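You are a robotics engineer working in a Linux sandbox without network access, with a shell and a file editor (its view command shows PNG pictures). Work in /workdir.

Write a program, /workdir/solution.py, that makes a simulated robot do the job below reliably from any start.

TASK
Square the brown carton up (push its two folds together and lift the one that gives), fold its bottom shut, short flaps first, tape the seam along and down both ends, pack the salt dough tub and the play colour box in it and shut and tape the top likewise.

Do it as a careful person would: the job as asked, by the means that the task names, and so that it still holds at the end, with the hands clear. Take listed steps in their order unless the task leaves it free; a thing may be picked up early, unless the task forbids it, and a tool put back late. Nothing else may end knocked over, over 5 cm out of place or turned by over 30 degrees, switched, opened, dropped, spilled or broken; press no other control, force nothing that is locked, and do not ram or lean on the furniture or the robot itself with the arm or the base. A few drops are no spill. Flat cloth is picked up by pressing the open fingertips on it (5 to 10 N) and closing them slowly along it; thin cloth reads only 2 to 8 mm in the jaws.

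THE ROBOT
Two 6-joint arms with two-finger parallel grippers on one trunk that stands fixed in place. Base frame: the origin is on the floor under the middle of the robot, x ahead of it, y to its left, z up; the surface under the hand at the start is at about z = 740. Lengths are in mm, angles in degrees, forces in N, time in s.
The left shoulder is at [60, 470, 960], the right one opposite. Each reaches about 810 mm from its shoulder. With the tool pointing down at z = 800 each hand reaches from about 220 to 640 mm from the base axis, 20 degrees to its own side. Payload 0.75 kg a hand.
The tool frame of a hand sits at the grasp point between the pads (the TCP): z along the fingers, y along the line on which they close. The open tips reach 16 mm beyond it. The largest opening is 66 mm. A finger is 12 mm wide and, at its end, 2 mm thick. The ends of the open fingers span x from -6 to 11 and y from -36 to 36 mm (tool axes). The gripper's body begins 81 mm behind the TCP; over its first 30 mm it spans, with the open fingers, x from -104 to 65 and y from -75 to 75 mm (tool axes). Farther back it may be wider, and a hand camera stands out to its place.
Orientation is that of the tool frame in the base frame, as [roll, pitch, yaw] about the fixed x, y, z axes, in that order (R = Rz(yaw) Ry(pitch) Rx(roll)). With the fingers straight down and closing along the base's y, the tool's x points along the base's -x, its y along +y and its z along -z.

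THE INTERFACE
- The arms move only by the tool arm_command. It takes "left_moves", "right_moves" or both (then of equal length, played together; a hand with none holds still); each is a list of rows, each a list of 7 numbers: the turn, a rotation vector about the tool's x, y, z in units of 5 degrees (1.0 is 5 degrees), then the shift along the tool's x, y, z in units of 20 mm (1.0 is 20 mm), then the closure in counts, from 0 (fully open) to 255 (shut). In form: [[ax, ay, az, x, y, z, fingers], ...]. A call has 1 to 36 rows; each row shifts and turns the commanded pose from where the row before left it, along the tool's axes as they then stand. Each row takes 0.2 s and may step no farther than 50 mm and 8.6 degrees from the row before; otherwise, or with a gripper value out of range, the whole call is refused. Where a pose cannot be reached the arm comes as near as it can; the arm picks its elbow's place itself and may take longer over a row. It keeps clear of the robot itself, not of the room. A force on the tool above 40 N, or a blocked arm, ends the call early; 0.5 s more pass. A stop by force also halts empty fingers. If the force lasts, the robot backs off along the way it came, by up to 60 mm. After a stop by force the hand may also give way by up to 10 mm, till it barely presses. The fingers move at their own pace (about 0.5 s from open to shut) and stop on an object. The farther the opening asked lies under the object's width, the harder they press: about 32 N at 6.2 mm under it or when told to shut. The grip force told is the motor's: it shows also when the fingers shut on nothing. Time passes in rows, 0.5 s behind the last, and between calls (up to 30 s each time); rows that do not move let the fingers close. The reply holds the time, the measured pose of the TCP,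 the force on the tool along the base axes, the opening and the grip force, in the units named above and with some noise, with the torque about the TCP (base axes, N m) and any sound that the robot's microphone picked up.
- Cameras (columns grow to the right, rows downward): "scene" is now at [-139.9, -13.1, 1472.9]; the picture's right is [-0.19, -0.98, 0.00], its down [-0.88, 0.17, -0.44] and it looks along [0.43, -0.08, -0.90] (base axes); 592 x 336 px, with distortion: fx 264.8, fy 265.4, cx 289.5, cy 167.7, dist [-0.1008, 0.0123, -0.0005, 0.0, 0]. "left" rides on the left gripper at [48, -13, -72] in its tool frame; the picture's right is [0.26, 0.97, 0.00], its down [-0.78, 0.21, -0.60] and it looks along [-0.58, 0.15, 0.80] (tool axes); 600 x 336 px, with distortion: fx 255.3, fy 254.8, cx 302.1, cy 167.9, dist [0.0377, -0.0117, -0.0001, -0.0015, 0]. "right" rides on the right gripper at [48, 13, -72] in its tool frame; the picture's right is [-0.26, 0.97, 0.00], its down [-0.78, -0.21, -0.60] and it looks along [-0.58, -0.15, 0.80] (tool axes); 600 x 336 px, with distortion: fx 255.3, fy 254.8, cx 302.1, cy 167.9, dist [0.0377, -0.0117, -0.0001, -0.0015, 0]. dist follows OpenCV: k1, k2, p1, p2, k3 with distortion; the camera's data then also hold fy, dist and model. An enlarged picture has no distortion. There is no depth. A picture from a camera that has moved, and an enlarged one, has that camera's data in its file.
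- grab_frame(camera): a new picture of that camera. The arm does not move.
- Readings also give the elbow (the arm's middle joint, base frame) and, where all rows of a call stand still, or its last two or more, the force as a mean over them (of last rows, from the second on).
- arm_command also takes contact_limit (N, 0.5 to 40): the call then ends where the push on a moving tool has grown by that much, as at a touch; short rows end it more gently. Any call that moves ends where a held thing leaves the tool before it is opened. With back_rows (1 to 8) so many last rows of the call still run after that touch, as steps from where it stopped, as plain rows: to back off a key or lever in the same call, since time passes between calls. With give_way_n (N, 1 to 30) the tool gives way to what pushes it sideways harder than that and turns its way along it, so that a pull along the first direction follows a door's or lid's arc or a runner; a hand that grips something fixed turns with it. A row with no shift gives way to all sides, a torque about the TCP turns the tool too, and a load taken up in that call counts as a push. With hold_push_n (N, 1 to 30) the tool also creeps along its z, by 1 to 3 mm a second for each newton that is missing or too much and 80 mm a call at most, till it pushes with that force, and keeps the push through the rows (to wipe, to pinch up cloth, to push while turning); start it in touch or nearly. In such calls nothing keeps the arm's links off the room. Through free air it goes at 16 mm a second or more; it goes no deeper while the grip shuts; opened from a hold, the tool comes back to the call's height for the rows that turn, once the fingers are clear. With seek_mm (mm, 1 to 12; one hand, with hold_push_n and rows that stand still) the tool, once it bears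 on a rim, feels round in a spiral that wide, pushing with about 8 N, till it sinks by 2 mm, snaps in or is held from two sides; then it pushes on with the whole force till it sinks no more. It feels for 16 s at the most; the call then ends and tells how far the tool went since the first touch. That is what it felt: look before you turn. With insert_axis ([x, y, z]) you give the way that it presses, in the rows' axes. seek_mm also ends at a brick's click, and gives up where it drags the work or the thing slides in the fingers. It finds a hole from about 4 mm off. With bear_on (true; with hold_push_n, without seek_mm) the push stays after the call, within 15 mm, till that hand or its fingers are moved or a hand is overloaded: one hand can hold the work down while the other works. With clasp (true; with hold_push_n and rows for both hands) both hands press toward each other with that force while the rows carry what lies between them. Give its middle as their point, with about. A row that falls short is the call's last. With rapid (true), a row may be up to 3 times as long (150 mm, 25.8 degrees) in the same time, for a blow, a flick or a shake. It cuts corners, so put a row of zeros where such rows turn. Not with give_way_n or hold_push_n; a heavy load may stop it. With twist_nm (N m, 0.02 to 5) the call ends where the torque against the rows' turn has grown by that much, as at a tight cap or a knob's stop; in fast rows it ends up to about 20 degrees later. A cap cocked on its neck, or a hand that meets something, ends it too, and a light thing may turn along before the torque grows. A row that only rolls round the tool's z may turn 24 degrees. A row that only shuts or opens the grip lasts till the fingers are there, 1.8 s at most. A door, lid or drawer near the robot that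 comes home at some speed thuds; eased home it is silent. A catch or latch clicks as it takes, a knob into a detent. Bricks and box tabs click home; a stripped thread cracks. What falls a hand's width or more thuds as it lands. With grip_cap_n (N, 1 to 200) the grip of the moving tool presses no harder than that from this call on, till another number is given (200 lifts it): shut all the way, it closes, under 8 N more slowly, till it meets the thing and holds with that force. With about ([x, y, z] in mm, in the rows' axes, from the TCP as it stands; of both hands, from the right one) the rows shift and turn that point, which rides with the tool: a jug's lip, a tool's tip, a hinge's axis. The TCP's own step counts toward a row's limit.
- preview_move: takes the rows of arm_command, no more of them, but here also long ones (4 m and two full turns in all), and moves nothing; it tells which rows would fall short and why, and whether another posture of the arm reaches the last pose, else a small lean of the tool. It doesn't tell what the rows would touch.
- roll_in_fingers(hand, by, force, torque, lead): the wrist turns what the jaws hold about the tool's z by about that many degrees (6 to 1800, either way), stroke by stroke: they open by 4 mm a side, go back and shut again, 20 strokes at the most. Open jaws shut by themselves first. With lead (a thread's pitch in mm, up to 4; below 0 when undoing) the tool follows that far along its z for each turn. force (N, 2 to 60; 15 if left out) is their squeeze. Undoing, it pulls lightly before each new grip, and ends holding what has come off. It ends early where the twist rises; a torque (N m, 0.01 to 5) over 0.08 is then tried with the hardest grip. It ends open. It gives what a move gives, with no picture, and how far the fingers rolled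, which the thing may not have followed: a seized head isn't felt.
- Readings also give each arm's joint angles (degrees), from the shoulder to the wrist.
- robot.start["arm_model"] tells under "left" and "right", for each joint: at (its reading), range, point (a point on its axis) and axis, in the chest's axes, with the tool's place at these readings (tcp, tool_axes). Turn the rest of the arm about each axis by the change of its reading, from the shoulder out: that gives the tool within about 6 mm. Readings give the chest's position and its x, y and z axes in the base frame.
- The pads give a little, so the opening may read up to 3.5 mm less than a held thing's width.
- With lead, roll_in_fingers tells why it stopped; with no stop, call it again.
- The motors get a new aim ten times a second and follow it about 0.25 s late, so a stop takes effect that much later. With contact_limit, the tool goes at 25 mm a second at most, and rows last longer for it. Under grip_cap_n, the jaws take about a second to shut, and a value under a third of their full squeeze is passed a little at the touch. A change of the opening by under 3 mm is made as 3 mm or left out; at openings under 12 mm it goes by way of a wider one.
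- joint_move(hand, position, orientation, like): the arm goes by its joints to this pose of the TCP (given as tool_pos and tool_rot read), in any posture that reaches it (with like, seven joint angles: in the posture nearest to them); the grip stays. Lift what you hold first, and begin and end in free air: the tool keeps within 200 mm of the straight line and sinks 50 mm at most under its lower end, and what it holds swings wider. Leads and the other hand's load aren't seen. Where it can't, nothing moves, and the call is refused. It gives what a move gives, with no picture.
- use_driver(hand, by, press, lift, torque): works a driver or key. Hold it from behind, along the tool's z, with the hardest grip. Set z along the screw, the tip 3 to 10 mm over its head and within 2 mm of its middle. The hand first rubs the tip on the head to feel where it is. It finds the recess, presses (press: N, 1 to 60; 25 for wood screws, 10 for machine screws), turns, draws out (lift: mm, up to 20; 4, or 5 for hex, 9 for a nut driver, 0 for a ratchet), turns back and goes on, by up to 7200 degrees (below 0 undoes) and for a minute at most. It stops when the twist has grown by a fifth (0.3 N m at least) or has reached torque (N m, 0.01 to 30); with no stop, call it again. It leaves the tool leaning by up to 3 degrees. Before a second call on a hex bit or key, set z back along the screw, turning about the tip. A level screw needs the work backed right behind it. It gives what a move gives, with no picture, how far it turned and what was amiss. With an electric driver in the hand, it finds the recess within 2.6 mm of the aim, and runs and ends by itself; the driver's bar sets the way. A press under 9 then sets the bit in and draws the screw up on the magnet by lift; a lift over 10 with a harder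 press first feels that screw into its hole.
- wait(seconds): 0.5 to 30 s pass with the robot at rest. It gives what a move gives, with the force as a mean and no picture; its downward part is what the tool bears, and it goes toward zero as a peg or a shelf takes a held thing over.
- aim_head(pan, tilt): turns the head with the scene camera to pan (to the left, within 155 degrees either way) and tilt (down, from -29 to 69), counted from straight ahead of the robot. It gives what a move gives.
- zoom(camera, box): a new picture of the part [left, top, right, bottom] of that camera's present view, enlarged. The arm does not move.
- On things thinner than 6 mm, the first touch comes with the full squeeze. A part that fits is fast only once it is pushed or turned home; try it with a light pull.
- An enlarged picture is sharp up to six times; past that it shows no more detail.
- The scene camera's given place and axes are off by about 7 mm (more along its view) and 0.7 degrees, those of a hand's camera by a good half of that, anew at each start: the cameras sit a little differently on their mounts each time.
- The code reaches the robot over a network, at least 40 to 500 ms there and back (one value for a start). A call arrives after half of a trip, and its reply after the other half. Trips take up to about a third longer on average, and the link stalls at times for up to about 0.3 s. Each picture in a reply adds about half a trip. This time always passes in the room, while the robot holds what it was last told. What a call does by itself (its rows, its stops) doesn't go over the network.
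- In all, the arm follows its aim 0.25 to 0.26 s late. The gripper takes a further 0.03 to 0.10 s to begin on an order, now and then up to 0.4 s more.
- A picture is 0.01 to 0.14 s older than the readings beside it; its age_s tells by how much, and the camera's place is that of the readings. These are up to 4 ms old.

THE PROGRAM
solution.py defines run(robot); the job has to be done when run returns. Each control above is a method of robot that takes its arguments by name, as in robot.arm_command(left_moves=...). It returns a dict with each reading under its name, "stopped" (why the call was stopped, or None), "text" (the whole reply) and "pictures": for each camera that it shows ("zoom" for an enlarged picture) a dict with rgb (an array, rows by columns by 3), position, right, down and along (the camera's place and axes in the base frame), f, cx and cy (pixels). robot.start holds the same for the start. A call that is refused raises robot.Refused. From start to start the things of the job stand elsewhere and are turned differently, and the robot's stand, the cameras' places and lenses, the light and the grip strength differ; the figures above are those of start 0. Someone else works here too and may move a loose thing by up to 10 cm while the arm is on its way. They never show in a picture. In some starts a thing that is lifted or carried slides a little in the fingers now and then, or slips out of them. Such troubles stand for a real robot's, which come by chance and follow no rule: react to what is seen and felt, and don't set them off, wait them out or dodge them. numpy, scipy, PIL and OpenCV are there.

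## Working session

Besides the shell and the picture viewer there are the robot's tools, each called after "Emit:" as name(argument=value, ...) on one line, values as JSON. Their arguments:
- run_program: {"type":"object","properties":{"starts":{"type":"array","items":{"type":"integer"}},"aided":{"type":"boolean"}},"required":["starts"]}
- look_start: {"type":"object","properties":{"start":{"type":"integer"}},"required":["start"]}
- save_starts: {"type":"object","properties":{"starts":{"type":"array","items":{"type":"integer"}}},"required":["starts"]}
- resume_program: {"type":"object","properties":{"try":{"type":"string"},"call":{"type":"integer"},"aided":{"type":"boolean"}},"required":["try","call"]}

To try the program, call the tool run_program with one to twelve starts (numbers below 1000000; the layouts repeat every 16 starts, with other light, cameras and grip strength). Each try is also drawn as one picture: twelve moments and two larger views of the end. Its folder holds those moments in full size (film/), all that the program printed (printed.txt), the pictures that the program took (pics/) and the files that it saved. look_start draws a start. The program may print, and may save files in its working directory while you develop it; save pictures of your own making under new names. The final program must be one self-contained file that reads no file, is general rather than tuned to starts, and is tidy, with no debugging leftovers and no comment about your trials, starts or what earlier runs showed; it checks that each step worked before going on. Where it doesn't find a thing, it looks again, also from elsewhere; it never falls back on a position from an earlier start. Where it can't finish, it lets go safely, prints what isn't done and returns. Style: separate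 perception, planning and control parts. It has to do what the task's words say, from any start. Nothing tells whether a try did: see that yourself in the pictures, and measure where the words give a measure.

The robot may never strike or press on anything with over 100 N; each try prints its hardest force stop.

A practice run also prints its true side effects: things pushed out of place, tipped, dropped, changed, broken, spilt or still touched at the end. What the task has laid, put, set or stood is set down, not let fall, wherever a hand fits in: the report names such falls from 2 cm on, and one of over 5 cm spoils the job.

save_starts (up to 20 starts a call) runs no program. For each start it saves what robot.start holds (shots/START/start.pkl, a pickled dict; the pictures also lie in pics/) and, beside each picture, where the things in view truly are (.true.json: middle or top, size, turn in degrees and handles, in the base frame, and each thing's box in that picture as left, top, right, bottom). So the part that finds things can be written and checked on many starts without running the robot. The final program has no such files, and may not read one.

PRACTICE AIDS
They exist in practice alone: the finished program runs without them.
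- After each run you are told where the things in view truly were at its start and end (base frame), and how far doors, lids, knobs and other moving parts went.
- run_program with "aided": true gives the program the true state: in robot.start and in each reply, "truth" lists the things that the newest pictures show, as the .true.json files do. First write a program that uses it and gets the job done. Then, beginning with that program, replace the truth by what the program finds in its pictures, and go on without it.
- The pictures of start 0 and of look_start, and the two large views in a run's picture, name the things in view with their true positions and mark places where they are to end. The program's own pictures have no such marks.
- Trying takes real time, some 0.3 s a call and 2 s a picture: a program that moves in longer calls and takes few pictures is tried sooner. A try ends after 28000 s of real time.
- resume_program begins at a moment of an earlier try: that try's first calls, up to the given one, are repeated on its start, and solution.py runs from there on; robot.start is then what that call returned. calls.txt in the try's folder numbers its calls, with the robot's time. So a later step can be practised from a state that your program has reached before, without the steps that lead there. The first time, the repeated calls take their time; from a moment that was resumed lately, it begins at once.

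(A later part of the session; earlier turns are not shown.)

Emit:
run_program(starts=[1024,1025,1026,1027,1028,1029,1030,1031,1032,1033,1034,1035])

```text
start 1024: the program ran to its end; ended at 980 s after 621 calls; force stops 0; side effects: none; picture: runs/174_start1024/film.png
truly, at the start (base frame, mm): brown carton middle [472.0, -96.0, 742.0], turned -92.0 degrees; salt dough tub middle [300.0, 73.0, 771.0], turned 142.0 degrees; brown carton inside top [430.0, -94.0, 813.0], turned -92.0 degrees; play colour box middle [466.0, 128.0, 765.0], turned -179.0 degrees; brown carton back bottom flap middle [384.0, -233.0, 751.0], turned to 0.0 degrees (shut 90.0, open 0.0); brown carton back wall middle [468.0, -235.0, 751.0], turned to 178.0 degrees (shut 90.0, open 0.0); brown carton front bottom flap middle [388.0, -93.0, 742.0], turned to 0.0 degrees (shut 90.0, open 0.0); brown carton left bottom flap middle [393.0, -63.0, 748.0], turned to 0.0 degrees (shut 90.0, open 0.0); brown carton left wall middle [473.0, -66.0, 748.0], turned to 2.0 degrees (shut 90.0, open 0.0); brown carton back top flap middle [551.0, -238.0, 751.0], turned to 0.0 degrees (shut 90.0, open 0.0); noodle die middle [328.0, 350.0, 747.0], turned 90.0 degrees; red tape gun middle [436.0, -430.0, 769.0], turned 5.0 degrees; pin cap middle [423.0, 350.0, 749.0], turned 90.0 degrees; brown carton front top flap middle [555.0, -98.0, 742.0], turned to 0.0 degrees (shut 90.0, open 0.0); brown carton left top flap middle [552.0, -68.0, 748.0], turned to 0.0 degrees (shut 90.0, open 0.0); press piston middle [528.0, 345.0, 777.0], turned 90.0 degrees
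truly, at the end (base frame, mm): brown carton middle [405.0, -68.0, 790.0], turned -50.0 degrees; noodle die middle [328.0, 350.0, 747.0], turned 90.0 degrees; red tape gun middle [439.0, -425.0, 769.0], turned 12.0 degrees; pin cap middle [423.0, 350.0, 749.0], turned 90.0 degrees; star die middle [338.0, 440.0, 747.0], turned 90.0 degrees; lever knob middle [433.0, 440.0, 757.0], turned 90.0 degrees; brown carton right top flap middle [393.0, -168.0, 834.0], turned to 90.0 degrees (shut 90.0, open 0.0); press piston middle [528.0, 345.0, 777.0], turned 90.0 degrees; brown carton right wall middle [416.0, -195.0, 790.0], turned to 87.7 degrees (shut 90.0, open 0.0); brown carton back top flap middle [325.0, -142.0, 838.0], turned to 90.2 degrees (shut 90.0, open 0.0); brown carton back wall middle [298.0, -164.0, 790.0], turned to 92.3 degrees (shut 90.0, open 0.0); press barrel middle [538.0, 435.0, 775.0], turned 90.0 degrees; brown carton front top flap middle [377.0, -91.0, 838.0], turned to 90.3 degrees (shut 90.0, open 0.0); press stand middle [485.0, 565.0, 837.0], turned -90.0 degrees; brown carton left top flap middle [310.0, -65.0, 834.0], turned to 90.0 degrees (shut 90.0, open 0.0); brown carton left wall middle [286.0, -38.0, 790.0], turned to 87.7 degrees (shut 90.0, open 0.0)
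truly, parts that move: brown carton back bottom flap turns from 90 (shut) to 0 (open) degrees: 0 at the start, -11.4 to 90.3 on the way, 90 at the end; brown carton back wall turns from 90 (shut) to 0 (open) degrees: 178 at the start, 45 to 178 on the way, 92.3 at the end; brown carton front bottom flap turns from 90 (shut) to 0 (open) degrees: 0 at the start, 0 to 90.4 on the way, 90 at the end; brown carton left bottom flap turns from 90 (shut) to 0 (open) degrees: 0 at the start, -0.6 to 96.1 on the way, 89.7 at the end; brown carton left wall turns from 90 (shut) to 0 (open) degrees: 2 at the start, 2 to 135 on the way, 87.7 at the end; brown carton back top flap turns from 90 (shut) to 0 (open) degrees: 0 at the start, -2.3 to 90.4 on the way, 90.2 at the end; brown carton front top flap turns from 90 (shut) to 0 (open) degrees: 0 at the start, -2.2 to 90.3 on the way, 90.3 at the end; brown carton left top flap turns from 90 (shut) to 0 (open) degrees: 0 at the start, -0.7 to 93.6 on the way, 90 at the end
The carton is packed, and taped at the bottom and the top.

start 1025: the program ran to its end; ended at 1111 s after 624 calls; force stops 0; side effects: none; picture: runs/174_start1025/film.png
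truly, at the start (base frame, mm): brown carton middle [351.0, -128.0, 742.0], turned -100.0 degrees; salt dough tub middle [336.0, 49.0, 771.0], turned 167.0 degrees; brown carton inside top [309.0, -121.0, 813.0], turned -100.0 degrees; play colour box middle [486.0, 142.0, 765.0], turned 160.0 degrees; brown carton back wall middle [326.0, -266.0, 751.0], turned to 178.0 degrees (shut 90.0, open 0.0); brown carton back top flap middle [409.0, -281.0, 751.0], turned to 0.0 degrees (shut 90.0, open 0.0); brown carton left wall middle [356.0, -99.0, 748.0], turned to 2.0 degrees (shut 90.0, open 0.0); brown carton front top flap middle [433.0, -143.0, 742.0], turned to 0.0 degrees (shut 90.0, open 0.0); brown carton left top flap middle [435.0, -113.0, 748.0], turned to 0.0 degrees (shut 90.0, open 0.0); carton leaflet middle [600.0, -149.0, 873.0], turned -92.0 degrees; brown carton back bottom flap middle [244.0, -251.0, 751.0], turned to 0.0 degrees (shut 90.0, open 0.0); brown carton front bottom flap middle [268.0, -114.0, 742.0], turned to 0.0 degrees (shut 90.0, open 0.0); brown carton left bottom flap middle [277.0, -85.0, 748.0], turned to 0.0 degrees (shut 90.0, open 0.0); pin cap middle [373.0, 300.0, 749.0], turned 90.0 degrees; press piston middle [478.0, 295.0, 777.0], turned 90.0 degrees; noodle die middle [278.0, 300.0, 747.0], turned 90.0 degrees
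truly, at the end (base frame, mm): brown carton middle [374.0, -63.0, 790.0], turned -47.0 degrees; lever knob middle [383.0, 390.0, 757.0], turned 90.0 degrees; pin cap middle [373.0, 300.0, 749.0], turned 90.0 degrees; red tape gun middle [422.0, -468.0, 769.0], turned 14.0 degrees; noodle die middle [278.0, 300.0, 747.0], turned 90.0 degrees; star die middle [288.0, 390.0, 747.0], turned 90.0 degrees; press piston middle [478.0, 295.0, 777.0], turned 90.0 degrees; press barrel middle [488.0, 385.0, 775.0], turned 90.0 degrees; brown carton right top flap middle [367.0, -164.0, 834.0], turned to 90.1 degrees (shut 90.0, open 0.0); brown carton right wall middle [392.0, -189.0, 790.0], turned to 87.5 degrees (shut 90.0, open 0.0); brown carton back top flap middle [298.0, -141.0, 838.0], turned to 90.2 degrees (shut 90.0, open 0.0); press stand middle [435.0, 515.0, 837.0], turned -90.0 degrees; brown carton back wall middle [272.0, -165.0, 790.0], turned to 92.5 degrees (shut 90.0, open 0.0); brown carton front top flap middle [348.0, -88.0, 838.0], turned to 90.3 degrees (shut 90.0, open 0.0); pivot pin middle [393.0, 645.0, 780.0], turned 90.0 degrees; brown carton left top flap middle [279.0, -65.0, 834.0], turned to 90.0 degrees (shut 90.0, open 0.0)
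truly, parts that move: brown carton back wall turns from 90 (shut) to 0 (open) degrees: 178 at the start, 45 to 178 on the way, 92.5 at the end; brown carton back top flap turns from 90 (shut) to 0 (open) degrees: 0 at the start, -1.5 to 90.3 on the way, 90.2 at the end; brown carton left wall turns from 90 (shut) to 0 (open) degrees: 2 at the start, 2 to 135 on the way, 87.5 at the end; brown carton front top flap turns from 90 (shut) to 0 (open) degrees: 0 at the start, -2.3 to 90.3 on the way, 90.3 at the end; brown carton left top flap turns from 90 (shut) to 0 (open) degrees: 0 at the start, -0.8 to 93.3 on the way, 90 at the end; brown carton back bottom flap turns from 90 (shut) to 0 (open) degrees: 0 at the start, -9.2 to 90.4 on the way, 90 at the end; brown carton front bottom flap turns from 90 (shut) to 0 (open) degrees: 0 at the start, -2.2 to 90.4 on the way, 90 at the end; brown carton left bottom flap turns from 90 (shut) to 0 (open) degrees: 0 at the start, -1.3 to 97.8 on the way, 89.7 at the end
The carton is packed, and taped at the bottom and the top.

start 1026: the program ran to its end; ended at 1084 s after 654 calls; force stops 0; side effects: none; picture: runs/174_start1026/film.png
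truly, at the start (base frame, mm): salt dough tub middle [374.0, 152.0, 771.0], turned -129.0 degrees; brown carton inside top [416.0, -64.0, 813.0], turned -106.0 degrees; play colour box middle [578.0, 174.0, 765.0], turned 20.0 degrees; catch dish middle [378.0, 740.0, 751.0], turned 90.0 degrees; pivot pin middle [493.0, 745.0, 780.0], turned 90.0 degrees; brown carton back bottom flap middle [336.0, -187.0, 751.0], turned to 0.0 degrees (shut 90.0, open 0.0); pin block middle [493.0, 745.0, 762.0], turned -90.0 degrees; brown carton front bottom flap middle [376.0, -53.0, 742.0], turned to 0.0 degrees (shut 90.0, open 0.0); brown carton left bottom flap middle [388.0, -25.0, 748.0], turned to 0.0 degrees (shut 90.0, open 0.0); brown carton back wall middle [417.0, -210.0, 751.0], turned to 178.0 degrees (shut 90.0, open 0.0); brown carton left wall middle [465.0, -47.0, 748.0], turned to 2.0 degrees (shut 90.0, open 0.0); press lever middle [506.0, 825.0, 756.0], turned -86.0 degrees; press stand middle [536.0, 615.0, 837.0], turned -90.0 degrees; brown carton back top flap middle [497.0, -234.0, 751.0], turned to 0.0 degrees (shut 90.0, open 0.0); star die middle [388.0, 490.0, 747.0], turned 90.0 degrees; brown carton front top flap middle [537.0, -99.0, 742.0], turned to 0.0 degrees (shut 90.0, open 0.0)
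truly, at the end (base frame, mm): brown carton middle [419.0, -69.0, 790.0], turned -46.0 degrees; noodle die middle [378.0, 400.0, 747.0], turned 90.0 degrees; pin cap middle [473.0, 400.0, 749.0], turned 90.0 degrees; star die middle [388.0, 490.0, 747.0], turned 90.0 degrees; brown carton right top flap middle [414.0, -168.0, 834.0], turned to 90.5 degrees (shut 90.0, open 0.0); brown carton back top flap middle [344.0, -146.0, 838.0], turned to 90.2 degrees (shut 90.0, open 0.0); brown carton back wall middle [318.0, -171.0, 790.0], turned to 91.5 degrees (shut 90.0, open 0.0); brown carton right wall middle [440.0, -193.0, 790.0], turned to 88.5 degrees (shut 90.0, open 0.0); lever knob middle [483.0, 490.0, 757.0], turned 90.0 degrees; red tape gun middle [535.0, -360.0, 769.0], turned 5.0 degrees; press piston middle [578.0, 395.0, 777.0], turned 90.0 degrees; brown carton front top flap middle [394.0, -94.0, 838.0], turned to 90.3 degrees (shut 90.0, open 0.0); press barrel middle [588.0, 485.0, 775.0], turned 90.0 degrees; brown carton left top flap middle [323.0, -72.0, 834.0], turned to 90.0 degrees (shut 90.0, open 0.0); brown carton left wall middle [298.0, -47.0, 790.0], turned to 88.5 degrees (shut 90.0, open 0.0); press stand middle [536.0, 615.0, 837.0], turned -90.0 degrees
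truly, parts that move: brown carton back bottom flap turns from 90 (shut) to 0 (open) degrees: 0 at the start, -11.3 to 90.4 on the way, 90 at the end; brown carton front bottom flap turns from 90 (shut) to 0 (open) degrees: 0 at the start, 0 to 90.4 on the way, 90 at the end; brown carton left bottom flap turns from 90 (shut) to 0 (open) degrees: 0 at the start, 0 to 107.5 on the way, 89.7 at the end; brown carton back wall turns from 90 (shut) to 0 (open) degrees: 178 at the start, 45 to 178 on the way, 91.5 at the end; brown carton left wall turns from 90 (shut) to 0 (open) degrees: 2 at the start, 2 to 135 on the way, 88.5 at the end; brown carton back top flap turns from 90 (shut) to 0 (open) degrees: 0 at the start, -2.1 to 90.4 on the way, 90.2 at the end; brown carton front top flap turns from 90 (shut) to 0 (open) degrees: 0 at the start, -1.8 to 90.4 on the way, 90.3 at the end; brown carton left top flap turns from 90 (shut) to 0 (open) degrees: 0 at the start, -1.2 to 93.4 on the way, 90 at the end
The carton is packed, and taped at the bottom and the top.

start 1027: the program ran to its end; ended at 1051 s after 639 calls; force stops 0; side effects: none; picture: runs/174_start1027/film.png
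truly, at the start (base frame, mm): brown carton middle [466.0, -113.0, 742.0], turned -77.0 degrees; salt dough tub middle [433.0, 96.0, 771.0], turned 100.0 degrees; brown carton inside top [425.0, -122.0, 813.0], turned -77.0 degrees; play colour box middle [479.0, 200.0, 765.0], turned 19.0 degrees; brown carton back bottom flap middle [416.0, -268.0, 751.0], turned to 0.0 degrees (shut 90.0, open 0.0); brown carton back wall middle [498.0, -249.0, 751.0], turned to 178.0 degrees (shut 90.0, open 0.0); brown carton front bottom flap middle [384.0, -132.0, 742.0], turned to 0.0 degrees (shut 90.0, open 0.0); brown carton back top flap middle [579.0, -230.0, 751.0], turned to 0.0 degrees (shut 90.0, open 0.0); brown carton left bottom flap middle [381.0, -102.0, 748.0], turned to 0.0 degrees (shut 90.0, open 0.0); red tape gun middle [458.0, -443.0, 769.0], turned -3.0 degrees; brown carton left wall middle [459.0, -83.0, 748.0], turned to 2.0 degrees (shut 90.0, open 0.0); brown carton front top flap middle [547.0, -94.0, 742.0], turned to 0.0 degrees (shut 90.0, open 0.0); brown carton left top flap middle [537.0, -65.0, 748.0], turned to 0.0 degrees (shut 90.0, open 0.0); noodle die middle [328.0, 350.0, 747.0], turned 90.0 degrees; pin cap middle [423.0, 350.0, 749.0], turned 90.0 degrees; press piston middle [528.0, 345.0, 777.0], turned 90.0 degrees
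truly, at the end (base frame, mm): brown carton middle [389.0, -63.0, 790.0], turned -45.0 degrees; noodle die middle [328.0, 350.0, 747.0], turned 90.0 degrees; pin cap middle [423.0, 350.0, 749.0], turned 90.0 degrees; star die middle [338.0, 440.0, 747.0], turned 90.0 degrees; red tape gun middle [462.0, -443.0, 769.0], turned -7.0 degrees; lever knob middle [433.0, 440.0, 757.0], turned 90.0 degrees; brown carton right top flap middle [385.0, -163.0, 833.0], turned to 91.1 degrees (shut 90.0, open 0.0); brown carton back top flap middle [316.0, -143.0, 838.0], turned to 90.2 degrees (shut 90.0, open 0.0); press piston middle [528.0, 345.0, 777.0], turned 90.0 degrees; brown carton right wall middle [411.0, -188.0, 790.0], turned to 87.7 degrees (shut 90.0, open 0.0); brown carton back wall middle [290.0, -168.0, 790.0], turned to 92.3 degrees (shut 90.0, open 0.0); press barrel middle [538.0, 435.0, 775.0], turned 90.0 degrees; brown carton front top flap middle [364.0, -88.0, 838.0], turned to 90.3 degrees (shut 90.0, open 0.0); press stand middle [486.0, 565.0, 837.0], turned -90.0 degrees; brown carton left top flap middle [294.0, -67.0, 834.0], turned to 90.0 degrees (shut 90.0, open 0.0); brown carton left wall middle [268.0, -43.0, 790.0], turned to 87.7 degrees (shut 90.0, open 0.0)
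truly, parts that move: brown carton back bottom flap turns from 90 (shut) to 0 (open) degrees: 0 at the start, -10.6 to 90.4 on the way, 90 at the end; brown carton back wall turns from 90 (shut) to 0 (open) degrees: 178 at the start, 45 to 178 on the way, 92.3 at the end; brown carton front bottom flap turns from 90 (shut) to 0 (open) degrees: 0 at the start, -3 to 90.4 on the way, 90 at the end; brown carton back top flap turns from 90 (shut) to 0 (open) degrees: 0 at the start, -1.5 to 90.4 on the way, 90.2 at the end; brown carton left bottom flap turns from 90 (shut) to 0 (open) degrees: 0 at the start, -0.6 to 99.4 on the way, 89.7 at the end; brown carton left wall turns from 90 (shut) to 0 (open) degrees: 2 at the start, 2 to 135 on the way, 87.7 at the end; brown carton front top flap turns from 90 (shut) to 0 (open) degrees: 0 at the start, -1.4 to 90.4 on the way, 90.3 at the end; brown carton left top flap turns from 90 (shut) to 0 (open) degrees: 0 at the start, -0.8 to 90.8 on the way, 90 at the end
The carton is packed, and taped at the bottom and the top.

start 1028: the program ran to its end; ended at 993 s after 583 calls; force stops 0; side effects: none; picture: runs/174_start1028/film.png
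truly, at the start (base frame, mm): brown carton middle [405.0, 51.0, 742.0], turned -97.0 degrees; salt dough tub middle [414.0, 316.0, 771.0], turned 116.0 degrees; brown carton inside top [363.0, 56.0, 813.0], turned -97.0 degrees; play colour box middle [372.0, 217.0, 765.0], turned -7.0 degrees; brown carton back bottom flap middle [304.0, -77.0, 751.0], turned to 0.0 degrees (shut 90.0, open 0.0); brown carton back wall middle [387.0, -88.0, 751.0], turned to 178.0 degrees (shut 90.0, open 0.0); brown carton front bottom flap middle [322.0, 62.0, 742.0], turned to 0.0 degrees (shut 90.0, open 0.0); brown carton left bottom flap middle [330.0, 91.0, 748.0], turned to 0.0 degrees (shut 90.0, open 0.0); brown carton left wall middle [409.0, 81.0, 748.0], turned to 2.0 degrees (shut 90.0, open 0.0); brown carton back top flap middle [471.0, -99.0, 751.0], turned to 0.0 degrees (shut 90.0, open 0.0); brown carton front top flap middle [488.0, 40.0, 742.0], turned to 0.0 degrees (shut 90.0, open 0.0); brown carton left top flap middle [488.0, 71.0, 748.0], turned to 0.0 degrees (shut 90.0, open 0.0); carton leaflet middle [625.0, -40.0, 873.0], turned -101.0 degrees; pin cap middle [373.0, 450.0, 749.0], turned 90.0 degrees; noodle die middle [278.0, 450.0, 747.0], turned 90.0 degrees; press piston middle [478.0, 445.0, 777.0], turned 90.0 degrees
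truly, at the end (base frame, mm): brown carton middle [404.0, -74.0, 790.0], turned -52.0 degrees; pin cap middle [373.0, 450.0, 749.0], turned 90.0 degrees; noodle die middle [278.0, 450.0, 747.0], turned 90.0 degrees; press piston middle [478.0, 445.0, 777.0], turned 90.0 degrees; red tape gun middle [468.0, -374.0, 769.0], turned -1.0 degrees; brown carton right top flap middle [389.0, -173.0, 834.0], turned to 90.0 degrees (shut 90.0, open 0.0); brown carton right wall middle [412.0, -201.0, 790.0], turned to 88.2 degrees (shut 90.0, open 0.0); brown carton back top flap middle [322.0, -144.0, 838.0], turned to 90.2 degrees (shut 90.0, open 0.0); lever knob middle [383.0, 540.0, 757.0], turned 90.0 degrees; brown carton back wall middle [294.0, -167.0, 790.0], turned to 91.8 degrees (shut 90.0, open 0.0); star die middle [288.0, 540.0, 747.0], turned 90.0 degrees; press barrel middle [488.0, 535.0, 775.0], turned 90.0 degrees; brown carton front top flap middle [376.0, -97.0, 838.0], turned to 90.3 degrees (shut 90.0, open 0.0); brown carton left top flap middle [309.0, -68.0, 834.0], turned to 90.0 degrees (shut 90.0, open 0.0); press stand middle [435.0, 665.0, 837.0], turned -90.0 degrees; dough press leaflet middle [697.0, 475.0, 873.0], turned -90.0 degrees
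truly, parts that move: brown carton back bottom flap turns from 90 (shut) to 0 (open) degrees: 0 at the start, -11.4 to 90.4 on the way, 90 at the end; brown carton back wall turns from 90 (shut) to 0 (open) degrees: 178 at the start, 45 to 178 on the way, 91.8 at the end; brown carton front bottom flap turns from 90 (shut) to 0 (open) degrees: 0 at the start, 0 to 90.4 on the way, 90 at the end; brown carton left bottom flap turns from 90 (shut) to 0 (open) degrees: 0 at the start, -0.8 to 100.8 on the way, 89.7 at the end; brown carton left wall turns from 90 (shut) to 0 (open) degrees: 2 at the start, 2 to 135 on the way, 88.2 at the end; brown carton back top flap turns from 90 (shut) to 0 (open) degrees: 0 at the start, -2.7 to 90.3 on the way, 90.2 at the end; brown carton front top flap turns from 90 (shut) to 0 (open) degrees: 0 at the start, -2.7 to 90.3 on the way, 90.3 at the end; brown carton left top flap turns from 90 (shut) to 0 (open) degrees: 0 at the start, -0.8 to 94.4 on the way, 90 at the end
The carton is packed, and taped at the bottom and the top.

start 1029: the program ran to its end; ended at 997 s after 580 calls; force stops 0; side effects: none; picture: runs/174_start1029/film.png
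truly, at the start (base frame, mm): brown carton middle [506.0, -174.0, 742.0], turned -85.0 degrees; salt dough tub middle [336.0, -3.0, 771.0], turned 124.0 degrees; brown carton inside top [464.0, -178.0, 813.0], turned -85.0 degrees; play colour box middle [523.0, 153.0, 765.0], turned -84.0 degrees; brown carton left bottom flap middle [423.0, -152.0, 748.0], turned to 0.0 degrees (shut 90.0, open 0.0); brown carton front bottom flap middle [422.0, -182.0, 742.0], turned to 0.0 degrees (shut 90.0, open 0.0); brown carton back bottom flap middle [435.0, -322.0, 751.0], turned to 0.0 degrees (shut 90.0, open 0.0); brown carton left wall middle [503.0, -144.0, 748.0], turned to 2.0 degrees (shut 90.0, open 0.0); brown carton back wall middle [519.0, -314.0, 751.0], turned to 178.0 degrees (shut 90.0, open 0.0); brown carton left top flap middle [582.0, -137.0, 748.0], turned to 0.0 degrees (shut 90.0, open 0.0); brown carton front top flap middle [589.0, -166.0, 742.0], turned to 0.0 degrees (shut 90.0, open 0.0); noodle die middle [328.0, 300.0, 747.0], turned 90.0 degrees; pin cap middle [423.0, 300.0, 749.0], turned 90.0 degrees; brown carton back top flap middle [602.0, -306.0, 751.0], turned to 0.0 degrees (shut 90.0, open 0.0); press piston middle [528.0, 295.0, 777.0], turned 90.0 degrees; star die middle [338.0, 390.0, 747.0], turned 90.0 degrees
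truly, at the end (base frame, mm): brown carton middle [398.0, -67.0, 790.0], turned -48.0 degrees; noodle die middle [328.0, 300.0, 747.0], turned 90.0 degrees; star die middle [338.0, 390.0, 747.0], turned 90.0 degrees; lever knob middle [433.0, 390.0, 757.0], turned 90.0 degrees; pin cap middle [423.0, 300.0, 749.0], turned 90.0 degrees; brown carton right top flap middle [389.0, -167.0, 834.0], turned to 90.0 degrees (shut 90.0, open 0.0); press piston middle [528.0, 295.0, 777.0], turned 90.0 degrees; brown carton back top flap middle [321.0, -144.0, 838.0], turned to 90.2 degrees (shut 90.0, open 0.0); brown carton right wall middle [414.0, -193.0, 790.0], turned to 87.7 degrees (shut 90.0, open 0.0); press barrel middle [538.0, 385.0, 775.0], turned 90.0 degrees; red tape gun middle [492.0, -512.0, 769.0], turned 4.0 degrees; brown carton back wall middle [294.0, -167.0, 790.0], turned to 92.3 degrees (shut 90.0, open 0.0); press stand middle [486.0, 515.0, 837.0], turned -90.0 degrees; brown carton front top flap middle [371.0, -91.0, 838.0], turned to 90.3 degrees (shut 90.0, open 0.0); brown carton left top flap middle [303.0, -67.0, 834.0], turned to 90.0 degrees (shut 90.0, open 0.0); pivot pin middle [443.0, 645.0, 780.0], turned 90.0 degrees
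truly, parts that move: brown carton left bottom flap turns from 90 (shut) to 0 (open) degrees: 0 at the start, -0.2 to 99.3 on the way, 89.7 at the end; brown carton front bottom flap turns from 90 (shut) to 0 (open) degrees: 0 at the start, -0.4 to 90.4 on the way, 90 at the end; brown carton back bottom flap turns from 90 (shut) to 0 (open) degrees: 0 at the start, -11.4 to 90.3 on the way, 90 at the end; brown carton left wall turns from 90 (shut) to 0 (open) degrees: 2 at the start, 2 to 135 on the way, 87.7 at the end; brown carton back wall turns from 90 (shut) to 0 (open) degrees: 178 at the start, 45 to 178 on the way, 92.3 at the end; brown carton left top flap turns from 90 (shut) to 0 (open) degrees: 0 at the start, -0.4 to 96.6 on the way, 90 at the end; brown carton front top flap turns from 90 (shut) to 0 (open) degrees: 0 at the start, -2 to 90.3 on the way, 90.3 at the end; brown carton back top flap turns from 90 (shut) to 0 (open) degrees: 0 at the start, -2.8 to 90.3 on the way, 90.2 at the end
The carton is packed, and taped at the bottom and the top.

start 1030: the program ran to its end; ended at 958 s after 581 calls; force stops 0; side effects: none; picture: runs/174_start1030/film.png
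truly, at the start (base frame, mm): brown carton middle [364.0, 16.0, 742.0], turned -81.0 degrees; salt dough tub middle [613.0, 196.0, 771.0], turned 31.0 degrees; brown carton inside top [323.0, 9.0, 813.0], turned -81.0 degrees; play colour box middle [430.0, 217.0, 765.0], turned 10.0 degrees; brown carton back bottom flap middle [303.0, -135.0, 751.0], turned to 0.0 degrees (shut 90.0, open 0.0); brown carton back wall middle [385.0, -122.0, 751.0], turned to 178.0 degrees (shut 90.0, open 0.0); brown carton back top flap middle [468.0, -110.0, 751.0], turned to 0.0 degrees (shut 90.0, open 0.0); brown carton front bottom flap middle [281.0, 3.0, 742.0], turned to 0.0 degrees (shut 90.0, open 0.0); brown carton left bottom flap middle [281.0, 33.0, 748.0], turned to 0.0 degrees (shut 90.0, open 0.0); brown carton left wall middle [360.0, 46.0, 748.0], turned to 2.0 degrees (shut 90.0, open 0.0); noodle die middle [378.0, 350.0, 747.0], turned 90.0 degrees; brown carton front top flap middle [447.0, 29.0, 742.0], turned to 0.0 degrees (shut 90.0, open 0.0); brown carton left top flap middle [439.0, 58.0, 748.0], turned to 0.0 degrees (shut 90.0, open 0.0); pin cap middle [473.0, 350.0, 749.0], turned 90.0 degrees; star die middle [388.0, 440.0, 747.0], turned 90.0 degrees; press piston middle [578.0, 345.0, 777.0], turned 90.0 degrees
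truly, at the end (base frame, mm): brown carton middle [412.0, -69.0, 790.0], turned -50.0 degrees; noodle die middle [378.0, 350.0, 747.0], turned 90.0 degrees; star die middle [388.0, 440.0, 747.0], turned 90.0 degrees; pin cap middle [473.0, 350.0, 749.0], turned 90.0 degrees; brown carton right top flap middle [401.0, -168.0, 834.0], turned to 90.0 degrees (shut 90.0, open 0.0); lever knob middle [483.0, 440.0, 757.0], turned 90.0 degrees; brown carton back top flap middle [333.0, -143.0, 838.0], turned to 90.2 degrees (shut 90.0, open 0.0); brown carton right wall middle [425.0, -195.0, 790.0], turned to 87.7 degrees (shut 90.0, open 0.0); brown carton back wall middle [306.0, -166.0, 790.0], turned to 92.3 degrees (shut 90.0, open 0.0); press piston middle [578.0, 345.0, 777.0], turned 90.0 degrees; red tape gun middle [543.0, -457.0, 769.0], turned -6.0 degrees; press barrel middle [588.0, 435.0, 775.0], turned 90.0 degrees; brown carton front top flap middle [385.0, -92.0, 838.0], turned to 90.3 degrees (shut 90.0, open 0.0); brown carton left top flap middle [317.0, -66.0, 834.0], turned to 90.0 degrees (shut 90.0, open 0.0); press stand middle [536.0, 565.0, 837.0], turned -90.0 degrees; brown carton left wall middle [293.0, -40.0, 790.0], turned to 87.7 degrees (shut 90.0, open 0.0)
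truly, parts that move: brown carton back bottom flap turns from 90 (shut) to 0 (open) degrees: 0 at the start, -9.8 to 90.3 on the way, 90 at the end; brown carton back wall turns from 90 (shut) to 0 (open) degrees: 178 at the start, 45 to 178 on the way, 92.3 at the end; brown carton back top flap turns from 90 (shut) to 0 (open) degrees: 0 at the start, -1.6 to 90.3 on the way, 90.2 at the end; brown carton front bottom flap turns from 90 (shut) to 0 (open) degrees: 0 at the start, -0.6 to 90.4 on the way, 90 at the end; brown carton left bottom flap turns from 90 (shut) to 0 (open) degrees: 0 at the start, -0.8 to 99.6 on the way, 89.7 at the end; brown carton left wall turns from 90 (shut) to 0 (open) degrees: 2 at the start, 2 to 135 on the way, 87.7 at the end; brown carton front top flap turns from 90 (shut) to 0 (open) degrees: 0 at the start, -2.5 to 90.4 on the way, 90.3 at the end; brown carton left top flap turns from 90 (shut) to 0 (open) degrees: 0 at the start, -0.2 to 90 on the way, 90 at the end
The carton is packed, and taped at the bottom and the top.

start 1031: the program ran to its end; ended at 1068 s after 639 calls; force stops 0; side effects: none; picture: runs/174_start1031/film.png
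truly, at the start (base frame, mm): salt dough tub middle [358.0, 200.0, 771.0], turned 104.0 degrees; brown carton inside top [447.0, -22.0, 813.0], turned -114.0 degrees; play colour box middle [471.0, 240.0, 765.0], turned -55.0 degrees; brown carton back bottom flap middle [352.0, -132.0, 751.0], turned to 0.0 degrees (shut 90.0, open 0.0); brown carton back wall middle [428.0, -167.0, 751.0], turned to 178.0 degrees (shut 90.0, open 0.0); brown carton front bottom flap middle [409.0, -5.0, 742.0], turned to 0.0 degrees (shut 90.0, open 0.0); brown carton left bottom flap middle [425.0, 21.0, 748.0], turned to 0.0 degrees (shut 90.0, open 0.0); brown carton back top flap middle [505.0, -201.0, 751.0], turned to 0.0 degrees (shut 90.0, open 0.0); brown carton left wall middle [498.0, -12.0, 748.0], turned to 2.0 degrees (shut 90.0, open 0.0); brown carton front top flap middle [562.0, -73.0, 742.0], turned to 0.0 degrees (shut 90.0, open 0.0); brown carton left top flap middle [571.0, -44.0, 748.0], turned to 0.0 degrees (shut 90.0, open 0.0); noodle die middle [378.0, 450.0, 747.0], turned 90.0 degrees; pin cap middle [473.0, 450.0, 749.0], turned 90.0 degrees; red tape gun middle [527.0, -363.0, 769.0], turned 17.0 degrees; press piston middle [578.0, 445.0, 777.0], turned 90.0 degrees; star die middle [388.0, 540.0, 747.0], turned 90.0 degrees
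truly, at the end (base frame, mm): brown carton middle [422.0, -58.0, 790.0], turned -45.0 degrees; noodle die middle [378.0, 450.0, 747.0], turned 90.0 degrees; brown carton right top flap middle [419.0, -158.0, 834.0], turned to 90.1 degrees (shut 90.0, open 0.0); brown carton back top flap middle [349.0, -138.0, 838.0], turned to 90.2 degrees (shut 90.0, open 0.0); pin cap middle [473.0, 450.0, 749.0], turned 90.0 degrees; brown carton back wall middle [324.0, -163.0, 790.0], turned to 91.6 degrees (shut 90.0, open 0.0); red tape gun middle [523.0, -361.0, 769.0], turned 21.0 degrees; brown carton right wall middle [445.0, -183.0, 790.0], turned to 88.4 degrees (shut 90.0, open 0.0); star die middle [388.0, 540.0, 747.0], turned 90.0 degrees; lever knob middle [483.0, 540.0, 757.0], turned 90.0 degrees; press piston middle [578.0, 445.0, 777.0], turned 90.0 degrees; brown carton front top flap middle [397.0, -84.0, 838.0], turned to 90.3 degrees (shut 90.0, open 0.0); brown carton left top flap middle [327.0, -64.0, 834.0], turned to 90.0 degrees (shut 90.0, open 0.0); press barrel middle [588.0, 535.0, 775.0], turned 90.0 degrees; brown carton left wall middle [301.0, -39.0, 790.0], turned to 88.4 degrees (shut 90.0, open 0.0)
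truly, parts that move: brown carton back bottom flap turns from 90 (shut) to 0 (open) degrees: 0 at the start, -6.4 to 90.3 on the way, 90 at the end; brown carton back wall turns from 90 (shut) to 0 (open) degrees: 178 at the start, 45 to 178 on the way, 91.6 at the end; brown carton front bottom flap turns from 90 (shut) to 0 (open) degrees: 0 at the start, -4.6 to 90.4 on the way, 90 at the end; brown carton left bottom flap turns from 90 (shut) to 0 (open) degrees: 0 at the start, -0.9 to 99.3 on the way, 89.7 at the end; brown carton back top flap turns from 90 (shut) to 0 (open) degrees: 0 at the start, -1.8 to 90.3 on the way, 90.2 at the end; brown carton left wall turns from 90 (shut) to 0 (open) degrees: 2 at the start, 2 to 135 on the way, 88.4 at the end; brown carton front top flap turns from 90 (shut) to 0 (open) degrees: 0 at the start, -1.8 to 90.3 on the way, 90.3 at the end; brown carton left top flap turns from 90 (shut) to 0 (open) degrees: 0 at the start, -1.2 to 93.1 on the way, 90 at the end
The carton is packed, and taped at the bottom and the top.

start 1032: the program ran to its end; ended at 1025 s after 575 calls; force stops 0; side effects: none; picture: runs/174_start1032/film.png
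truly, at the start (base frame, mm): brown carton middle [482.0, -61.0, 742.0], turned -67.0 degrees; salt dough tub middle [392.0, 213.0, 771.0], turned 165.0 degrees; brown carton inside top [444.0, -77.0, 813.0], turned -67.0 degrees; play colour box middle [493.0, 262.0, 765.0], turned 35.0 degrees; brown carton left bottom flap middle [397.0, -63.0, 748.0], turned to 0.0 degrees (shut 90.0, open 0.0); brown carton front bottom flap middle [405.0, -93.0, 742.0], turned to 0.0 degrees (shut 90.0, open 0.0); brown carton left wall middle [471.0, -33.0, 748.0], turned to 2.0 degrees (shut 90.0, open 0.0); brown carton back bottom flap middle [459.0, -222.0, 751.0], turned to 0.0 degrees (shut 90.0, open 0.0); noodle die middle [378.0, 350.0, 747.0], turned 90.0 degrees; pin cap middle [473.0, 350.0, 749.0], turned 90.0 degrees; brown carton back wall middle [536.0, -190.0, 751.0], turned to 178.0 degrees (shut 90.0, open 0.0); brown carton left top flap middle [545.0, -2.0, 748.0], turned to 0.0 degrees (shut 90.0, open 0.0); brown carton front top flap middle [560.0, -29.0, 742.0], turned to 0.0 degrees (shut 90.0, open 0.0); press piston middle [578.0, 345.0, 777.0], turned 90.0 degrees; star die middle [388.0, 440.0, 747.0], turned 90.0 degrees; brown carton back top flap middle [614.0, -158.0, 751.0], turned to 0.0 degrees (shut 90.0, open 0.0)
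truly, at the end (base frame, mm): brown carton middle [415.0, -65.0, 790.0], turned -46.0 degrees; noodle die middle [378.0, 350.0, 747.0], turned 90.0 degrees; star die middle [388.0, 440.0, 747.0], turned 90.0 degrees; pin cap middle [473.0, 350.0, 749.0], turned 90.0 degrees; brown carton right top flap middle [410.0, -165.0, 834.0], turned to 90.4 degrees (shut 90.0, open 0.0); brown carton back top flap middle [341.0, -144.0, 838.0], turned to 90.2 degrees (shut 90.0, open 0.0); lever knob middle [483.0, 440.0, 757.0], turned 90.0 degrees; brown carton back wall middle [316.0, -168.0, 790.0], turned to 92.4 degrees (shut 90.0, open 0.0); brown carton right wall middle [436.0, -190.0, 790.0], turned to 87.6 degrees (shut 90.0, open 0.0); red tape gun middle [519.0, -430.0, 769.0], turned -5.0 degrees; press piston middle [578.0, 345.0, 777.0], turned 90.0 degrees; brown carton front top flap middle [390.0, -90.0, 838.0], turned to 90.3 degrees (shut 90.0, open 0.0); press barrel middle [588.0, 435.0, 775.0], turned 90.0 degrees; brown carton left top flap middle [321.0, -68.0, 834.0], turned to 90.0 degrees (shut 90.0, open 0.0); press stand middle [536.0, 565.0, 837.0], turned -90.0 degrees; brown carton left wall middle [295.0, -43.0, 790.0], turned to 87.6 degrees (shut 90.0, open 0.0)
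truly, parts that move: brown carton left bottom flap turns from 90 (shut) to 0 (open) degrees: 0 at the start, -1.2 to 96.1 on the way, 89.7 at the end; brown carton front bottom flap turns from 90 (shut) to 0 (open) degrees: 0 at the start, -4.2 to 90.4 on the way, 90 at the end; brown carton left wall turns from 90 (shut) to 0 (open) degrees: 2 at the start, 2 to 135 on the way, 87.6 at the end; brown carton back bottom flap turns from 90 (shut) to 0 (open) degrees: 0 at the start, -5.8 to 90.4 on the way, 90 at the end; brown carton back wall turns from 90 (shut) to 0 (open) degrees: 178 at the start, 45 to 178 on the way, 92.4 at the end; brown carton left top flap turns from 90 (shut) to 0 (open) degrees: 0 at the start, -1.6 to 93.6 on the way, 90 at the end; brown carton front top flap turns from 90 (shut) to 0 (open) degrees: 0 at the start, -0.5 to 90.4 on the way, 90.3 at the end; brown carton back top flap turns from 90 (shut) to 0 (open) degrees: 0 at the start, -1.2 to 90.4 on the way, 90.2 at the end
The carton is packed, and taped at the bottom and the top.

start 1033: the program ran to its end; ended at 1044 s after 602 calls; force stops 0; side effects: none; picture: runs/174_start1033/film.png
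truly, at the start (base frame, mm): brown carton middle [283.0, -87.0, 742.0], turned -88.0 degrees; salt dough tub middle [347.0, 111.0, 771.0], turned 157.0 degrees; brown carton inside top [241.0, -89.0, 813.0], turned -88.0 degrees; play colour box middle [456.0, 36.0, 765.0], turned -143.0 degrees; pin cap middle [373.0, 250.0, 749.0], turned 90.0 degrees; noodle die middle [278.0, 250.0, 747.0], turned 90.0 degrees; press piston middle [478.0, 245.0, 777.0], turned 90.0 degrees; brown carton left top flap middle [362.0, -54.0, 748.0], turned to 0.0 degrees (shut 90.0, open 0.0); brown carton back top flap middle [372.0, -224.0, 751.0], turned to 0.0 degrees (shut 90.0, open 0.0); brown carton left wall middle [282.0, -57.0, 748.0], turned to 2.0 degrees (shut 90.0, open 0.0); brown carton back wall middle [289.0, -227.0, 751.0], turned to 178.0 degrees (shut 90.0, open 0.0); brown carton front top flap middle [367.0, -84.0, 742.0], turned to 0.0 degrees (shut 90.0, open 0.0); lever knob middle [383.0, 340.0, 757.0], turned 90.0 degrees; brown carton left bottom flap middle [202.0, -60.0, 748.0], turned to 0.0 degrees (shut 90.0, open 0.0); brown carton back bottom flap middle [205.0, -230.0, 751.0], turned to 0.0 degrees (shut 90.0, open 0.0); star die middle [288.0, 340.0, 747.0], turned 90.0 degrees
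truly, at the end (base frame, mm): brown carton middle [401.0, -65.0, 790.0], turned -47.0 degrees; lever knob middle [383.0, 340.0, 757.0], turned 90.0 degrees; star die middle [288.0, 340.0, 747.0], turned 90.0 degrees; pin cap middle [373.0, 250.0, 749.0], turned 90.0 degrees; press barrel middle [488.0, 335.0, 775.0], turned 90.0 degrees; noodle die middle [278.0, 250.0, 747.0], turned 90.0 degrees; press stand middle [435.0, 465.0, 837.0], turned -90.0 degrees; press piston middle [478.0, 245.0, 777.0], turned 90.0 degrees; brown carton right top flap middle [394.0, -165.0, 834.0], turned to 90.0 degrees (shut 90.0, open 0.0); brown carton back top flap middle [325.0, -142.0, 838.0], turned to 90.2 degrees (shut 90.0, open 0.0); brown carton right wall middle [419.0, -191.0, 790.0], turned to 87.7 degrees (shut 90.0, open 0.0); brown carton back wall middle [299.0, -167.0, 790.0], turned to 92.3 degrees (shut 90.0, open 0.0); red tape gun middle [448.0, -596.0, 769.0], turned 9.0 degrees; pivot pin middle [393.0, 595.0, 780.0], turned 90.0 degrees; pin block middle [393.0, 595.0, 762.0], turned -90.0 degrees; brown carton front top flap middle [375.0, -89.0, 838.0], turned to 90.3 degrees (shut 90.0, open 0.0)
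truly, parts that move: brown carton left top flap turns from 90 (shut) to 0 (open) degrees: 0 at the start, -1.7 to 93.1 on the way, 90 at the end; brown carton back top flap turns from 90 (shut) to 0 (open) degrees: 0 at the start, -1.6 to 90.3 on the way, 90.2 at the end; brown carton left wall turns from 90 (shut) to 0 (open) degrees: 2 at the start, 2 to 135 on the way, 87.7 at the end; brown carton back wall turns from 90 (shut) to 0 (open) degrees: 178 at the start, 45 to 178 on the way, 92.3 at the end; brown carton front top flap turns from 90 (shut) to 0 (open) degrees: 0 at the start, -1.9 to 90.3 on the way, 90.3 at the end; brown carton left bottom flap turns from 90 (shut) to 0 (open) degrees: 0 at the start, -0.9 to 101.2 on the way, 89.7 at the end; brown carton back bottom flap turns from 90 (shut) to 0 (open) degrees: 0 at the start, -9.3 to 90.4 on the way, 90 at the end; brown carton front bottom flap turns from 90 (shut) to 0 (open) degrees: 0 at the start, -0.6 to 90.4 on the way, 90 at the end
The carton is packed, and taped at the bottom and the top.

start 1034: the program ran to its end; ended at 1019 s after 601 calls; force stops 0; side effects: none; picture: runs/174_start1034/film.png
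truly, at the start (base frame, mm): brown carton middle [365.0, -69.0, 742.0], turned -111.0 degrees; salt dough tub middle [327.0, 167.0, 771.0], turned 158.0 degrees; brown carton inside top [326.0, -54.0, 813.0], turned -111.0 degrees; play colour box middle [461.0, 174.0, 765.0], turned 99.0 degrees; brown carton left wall middle [376.0, -41.0, 748.0], turned to 2.0 degrees (shut 90.0, open 0.0); brown carton back wall middle [315.0, -199.0, 751.0], turned to 178.0 degrees (shut 90.0, open 0.0); brown carton front bottom flap middle [287.0, -39.0, 742.0], turned to 0.0 degrees (shut 90.0, open 0.0); brown carton left bottom flap middle [301.0, -12.0, 748.0], turned to 0.0 degrees (shut 90.0, open 0.0); brown carton back bottom flap middle [237.0, -169.0, 751.0], turned to 0.0 degrees (shut 90.0, open 0.0); brown carton front top flap middle [443.0, -99.0, 742.0], turned to 0.0 degrees (shut 90.0, open 0.0); brown carton left top flap middle [451.0, -69.0, 748.0], turned to 0.0 degrees (shut 90.0, open 0.0); brown carton back top flap middle [393.0, -229.0, 751.0], turned to 0.0 degrees (shut 90.0, open 0.0); pin cap middle [373.0, 400.0, 749.0], turned 90.0 degrees; press piston middle [478.0, 395.0, 777.0], turned 90.0 degrees; noodle die middle [278.0, 400.0, 747.0], turned 90.0 degrees; red tape gun middle [417.0, -396.0, 769.0], turned 27.0 degrees
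truly, at the end (base frame, mm): brown carton middle [412.0, -24.0, 790.0], turned -24.0 degrees; red tape gun middle [429.0, -397.0, 769.0], turned 25.0 degrees; noodle die middle [278.0, 400.0, 747.0], turned 90.0 degrees; pin cap middle [373.0, 400.0, 749.0], turned 90.0 degrees; press piston middle [478.0, 395.0, 777.0], turned 90.0 degrees; lever knob middle [383.0, 490.0, 757.0], turned 90.0 degrees; star die middle [288.0, 490.0, 747.0], turned 90.0 degrees; press barrel middle [488.0, 485.0, 775.0], turned 90.0 degrees; brown carton back top flap middle [372.0, -125.0, 838.0], turned to 90.1 degrees (shut 90.0, open 0.0); brown carton back wall middle [358.0, -157.0, 790.0], turned to 92.3 degrees (shut 90.0, open 0.0); brown carton right top flap middle [445.0, -119.0, 834.0], turned to 90.4 degrees (shut 90.0, open 0.0); brown carton right wall middle [478.0, -133.0, 790.0], turned to 87.7 degrees (shut 90.0, open 0.0); press stand middle [435.0, 615.0, 837.0], turned -90.0 degrees; brown carton left top flap middle [325.0, -62.0, 834.0], turned to 90.0 degrees (shut 90.0, open 0.0); brown carton front top flap middle [397.0, -57.0, 838.0], turned to 90.3 degrees (shut 90.0, open 0.0); brown carton left wall middle [292.0, -49.0, 790.0], turned to 87.7 degrees (shut 90.0, open 0.0)
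truly, parts that move: brown carton left wall turns from 90 (shut) to 0 (open) degrees: 2 at the start, 2 to 135 on the way, 87.7 at the end; brown carton back wall turns from 90 (shut) to 0 (open) degrees: 178 at the start, 45 to 178 on the way, 92.3 at the end; brown carton front bottom flap turns from 90 (shut) to 0 (open) degrees: 0 at the start, -1.1 to 90.4 on the way, 90 at the end; brown carton left bottom flap turns from 90 (shut) to 0 (open) degrees: 0 at the start, -0.6 to 101.1 on the way, 89.7 at the end; brown carton back bottom flap turns from 90 (shut) to 0 (open) degrees: 0 at the start, -11.8 to 90.4 on the way, 90 at the end; brown carton front top flap turns from 90 (shut) to 0 (open) degrees: 0 at the start, -1.1 to 90.3 on the way, 90.3 at the end; brown carton left top flap turns from 90 (shut) to 0 (open) degrees: 0 at the start, -0.9 to 93 on the way, 90 at the end; brown carton back top flap turns from 90 (shut) to 0 (open) degrees: 0 at the start, -2.2 to 90.4 on the way, 90.1 at the end
The carton is packed, and taped at the bottom and the top.

start 1035: the program ran to its end; ended at 1070 s after 620 calls; force stops 0; side effects: none; picture: runs/174_start1035/film.png
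truly, at the start (base frame, mm): salt dough tub middle [414.0, 79.0, 771.0], turned 88.0 degrees; brown carton inside top [361.0, -195.0, 813.0], turned -90.0 degrees; play colour box middle [519.0, -40.0, 765.0], turned -175.0 degrees; pivot pin middle [443.0, 595.0, 780.0], turned 90.0 degrees; pin block middle [443.0, 595.0, 762.0], turned -90.0 degrees; catch dish middle [328.0, 590.0, 751.0], turned 90.0 degrees; press lever middle [456.0, 675.0, 756.0], turned -86.0 degrees; press stand middle [486.0, 465.0, 837.0], turned -90.0 degrees; brown carton back wall middle [403.0, -335.0, 751.0], turned to 178.0 degrees (shut 90.0, open 0.0); brown carton back bottom flap middle [319.0, -335.0, 751.0], turned to 0.0 degrees (shut 90.0, open 0.0); brown carton left wall middle [403.0, -165.0, 748.0], turned to 2.0 degrees (shut 90.0, open 0.0); brown carton front bottom flap middle [319.0, -195.0, 742.0], turned to 0.0 degrees (shut 90.0, open 0.0); brown carton left bottom flap middle [323.0, -165.0, 748.0], turned to 0.0 degrees (shut 90.0, open 0.0); brown carton back top flap middle [487.0, -335.0, 751.0], turned to 0.0 degrees (shut 90.0, open 0.0); brown carton front top flap middle [487.0, -195.0, 742.0], turned to 0.0 degrees (shut 90.0, open 0.0); brown carton left top flap middle [483.0, -165.0, 748.0], turned to 0.0 degrees (shut 90.0, open 0.0)
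truly, at the end (base frame, mm): brown carton middle [393.0, -65.0, 790.0], turned -47.0 degrees; star die middle [338.0, 340.0, 747.0], turned 90.0 degrees; lever knob middle [433.0, 340.0, 757.0], turned 90.0 degrees; noodle die middle [328.0, 250.0, 747.0], turned 90.0 degrees; pin cap middle [423.0, 250.0, 749.0], turned 90.0 degrees; brown carton right top flap middle [387.0, -165.0, 834.0], turned to 90.0 degrees (shut 90.0, open 0.0); brown carton back top flap middle [319.0, -143.0, 838.0], turned to 90.2 degrees (shut 90.0, open 0.0); press barrel middle [538.0, 335.0, 775.0], turned 90.0 degrees; brown carton right wall middle [413.0, -191.0, 790.0], turned to 87.7 degrees (shut 90.0, open 0.0); press stand middle [486.0, 465.0, 837.0], turned -90.0 degrees; red tape gun middle [448.0, -567.0, 769.0], turned 9.0 degrees; brown carton back wall middle [292.0, -167.0, 790.0], turned to 92.3 degrees (shut 90.0, open 0.0); press piston middle [528.0, 245.0, 777.0], turned 90.0 degrees; pivot pin middle [443.0, 595.0, 780.0], turned 90.0 degrees; brown carton front top flap middle [367.0, -90.0, 838.0], turned to 90.3 degrees (shut 90.0, open 0.0); catch dish middle [328.0, 590.0, 751.0], turned 90.0 degrees
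truly, parts that move: brown carton back wall turns from 90 (shut) to 0 (open) degrees: 178 at the start, 45 to 178 on the way, 92.3 at the end; brown carton back bottom flap turns from 90 (shut) to 0 (open) degrees: 0 at the start, -10.7 to 90.4 on the way, 90 at the end; brown carton left wall turns from 90 (shut) to 0 (open) degrees: 2 at the start, 2 to 135 on the way, 87.7 at the end; brown carton front bottom flap turns from 90 (shut) to 0 (open) degrees: 0 at the start, -0.2 to 90.4 on the way, 90 at the end; brown carton left bottom flap turns from 90 (shut) to 0 (open) degrees: 0 at the start, -0.9 to 95.4 on the way, 89.7 at the end; brown carton back top flap turns from 90 (shut) to 0 (open) degrees: 0 at the start, -1.6 to 90.3 on the way, 90.2 at the end; brown carton front top flap turns from 90 (shut) to 0 (open) degrees: 0 at the start, -3.5 to 90.3 on the way, 90.3 at the end; brown carton left top flap turns from 90 (shut) to 0 (open) degrees: 0 at the start, -1.4 to 95 on the way, 90 at the end
The carton is packed, and taped at the bottom and the top.
```

```bash
cd /workdir && python3 dev/verify.py 174_start1024 174_start1025 174_start1026 174_start1027 174_start1028 174_start1029 && cp view/m.png view/v174a.png; for d in runs/174_start*; do echo -n "$(basename $d): "; ls $d/pics/*.png | sed 's/.*\///; s/.png//' | sort -n | awk -F_ '$1>52 && $2!="zoom" && $2!="scene" {printf "%s%s ", $1, substr($2,1,1)}'; echo; done
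```

```text
174_start1024 [358, 672] single left pictures [434, 454, 481]
174_start1025 [371, 675] single left pictures [452, 475]
174_start1026 [403, 706] single left pictures [483, 508]
174_start1027 [393, 690] single left pictures [467, 492]
174_start1028 [330, 632] single left pictures [406, 425, 449]
174_start1029 [349, 630] single left pictures [418, 445]
174_start1024: 069l 091l 280r 358l 359r 434l 454l 481l 593r 672l 673r 
174_start1025: 070l 095l 290r 371l 372r 452l 475l 591r 675l 676r 
174_start1026: 069l 090l 321r 403l 404r 483l 508l 627r 706l 707r 
174_start1027: 069l 092l 277r 393l 394r 467l 492l 612r 690l 691r 
174_start1028: 070l 250r 330l 331r 406l 425l 449l 556r 632l 633r 
174_start1029: 069l 089l 270r 349l 350r 418l 445l 553r 630l 631r 
174_start1030: 242r 317l 318r 393l 433l 550r 631l 632r 
174_start1031: 069l 089l 333r 409l 410r 483l 508l 615r 691l 692r 
174_start1032: 070l 255r 335l 336r 406l 431l 546r 625l 626r 
174_start1033: 070l 094l 275r 354l 355r 431l 457l 576r 653l 654r 
174_start1034: 069l 089l 266r 346l 347r 418l 442l 554r 652l 653r 
174_start1035: 069l 090r 110l 292r 371l 372r 446l 481l 595r 672l 673r 
```

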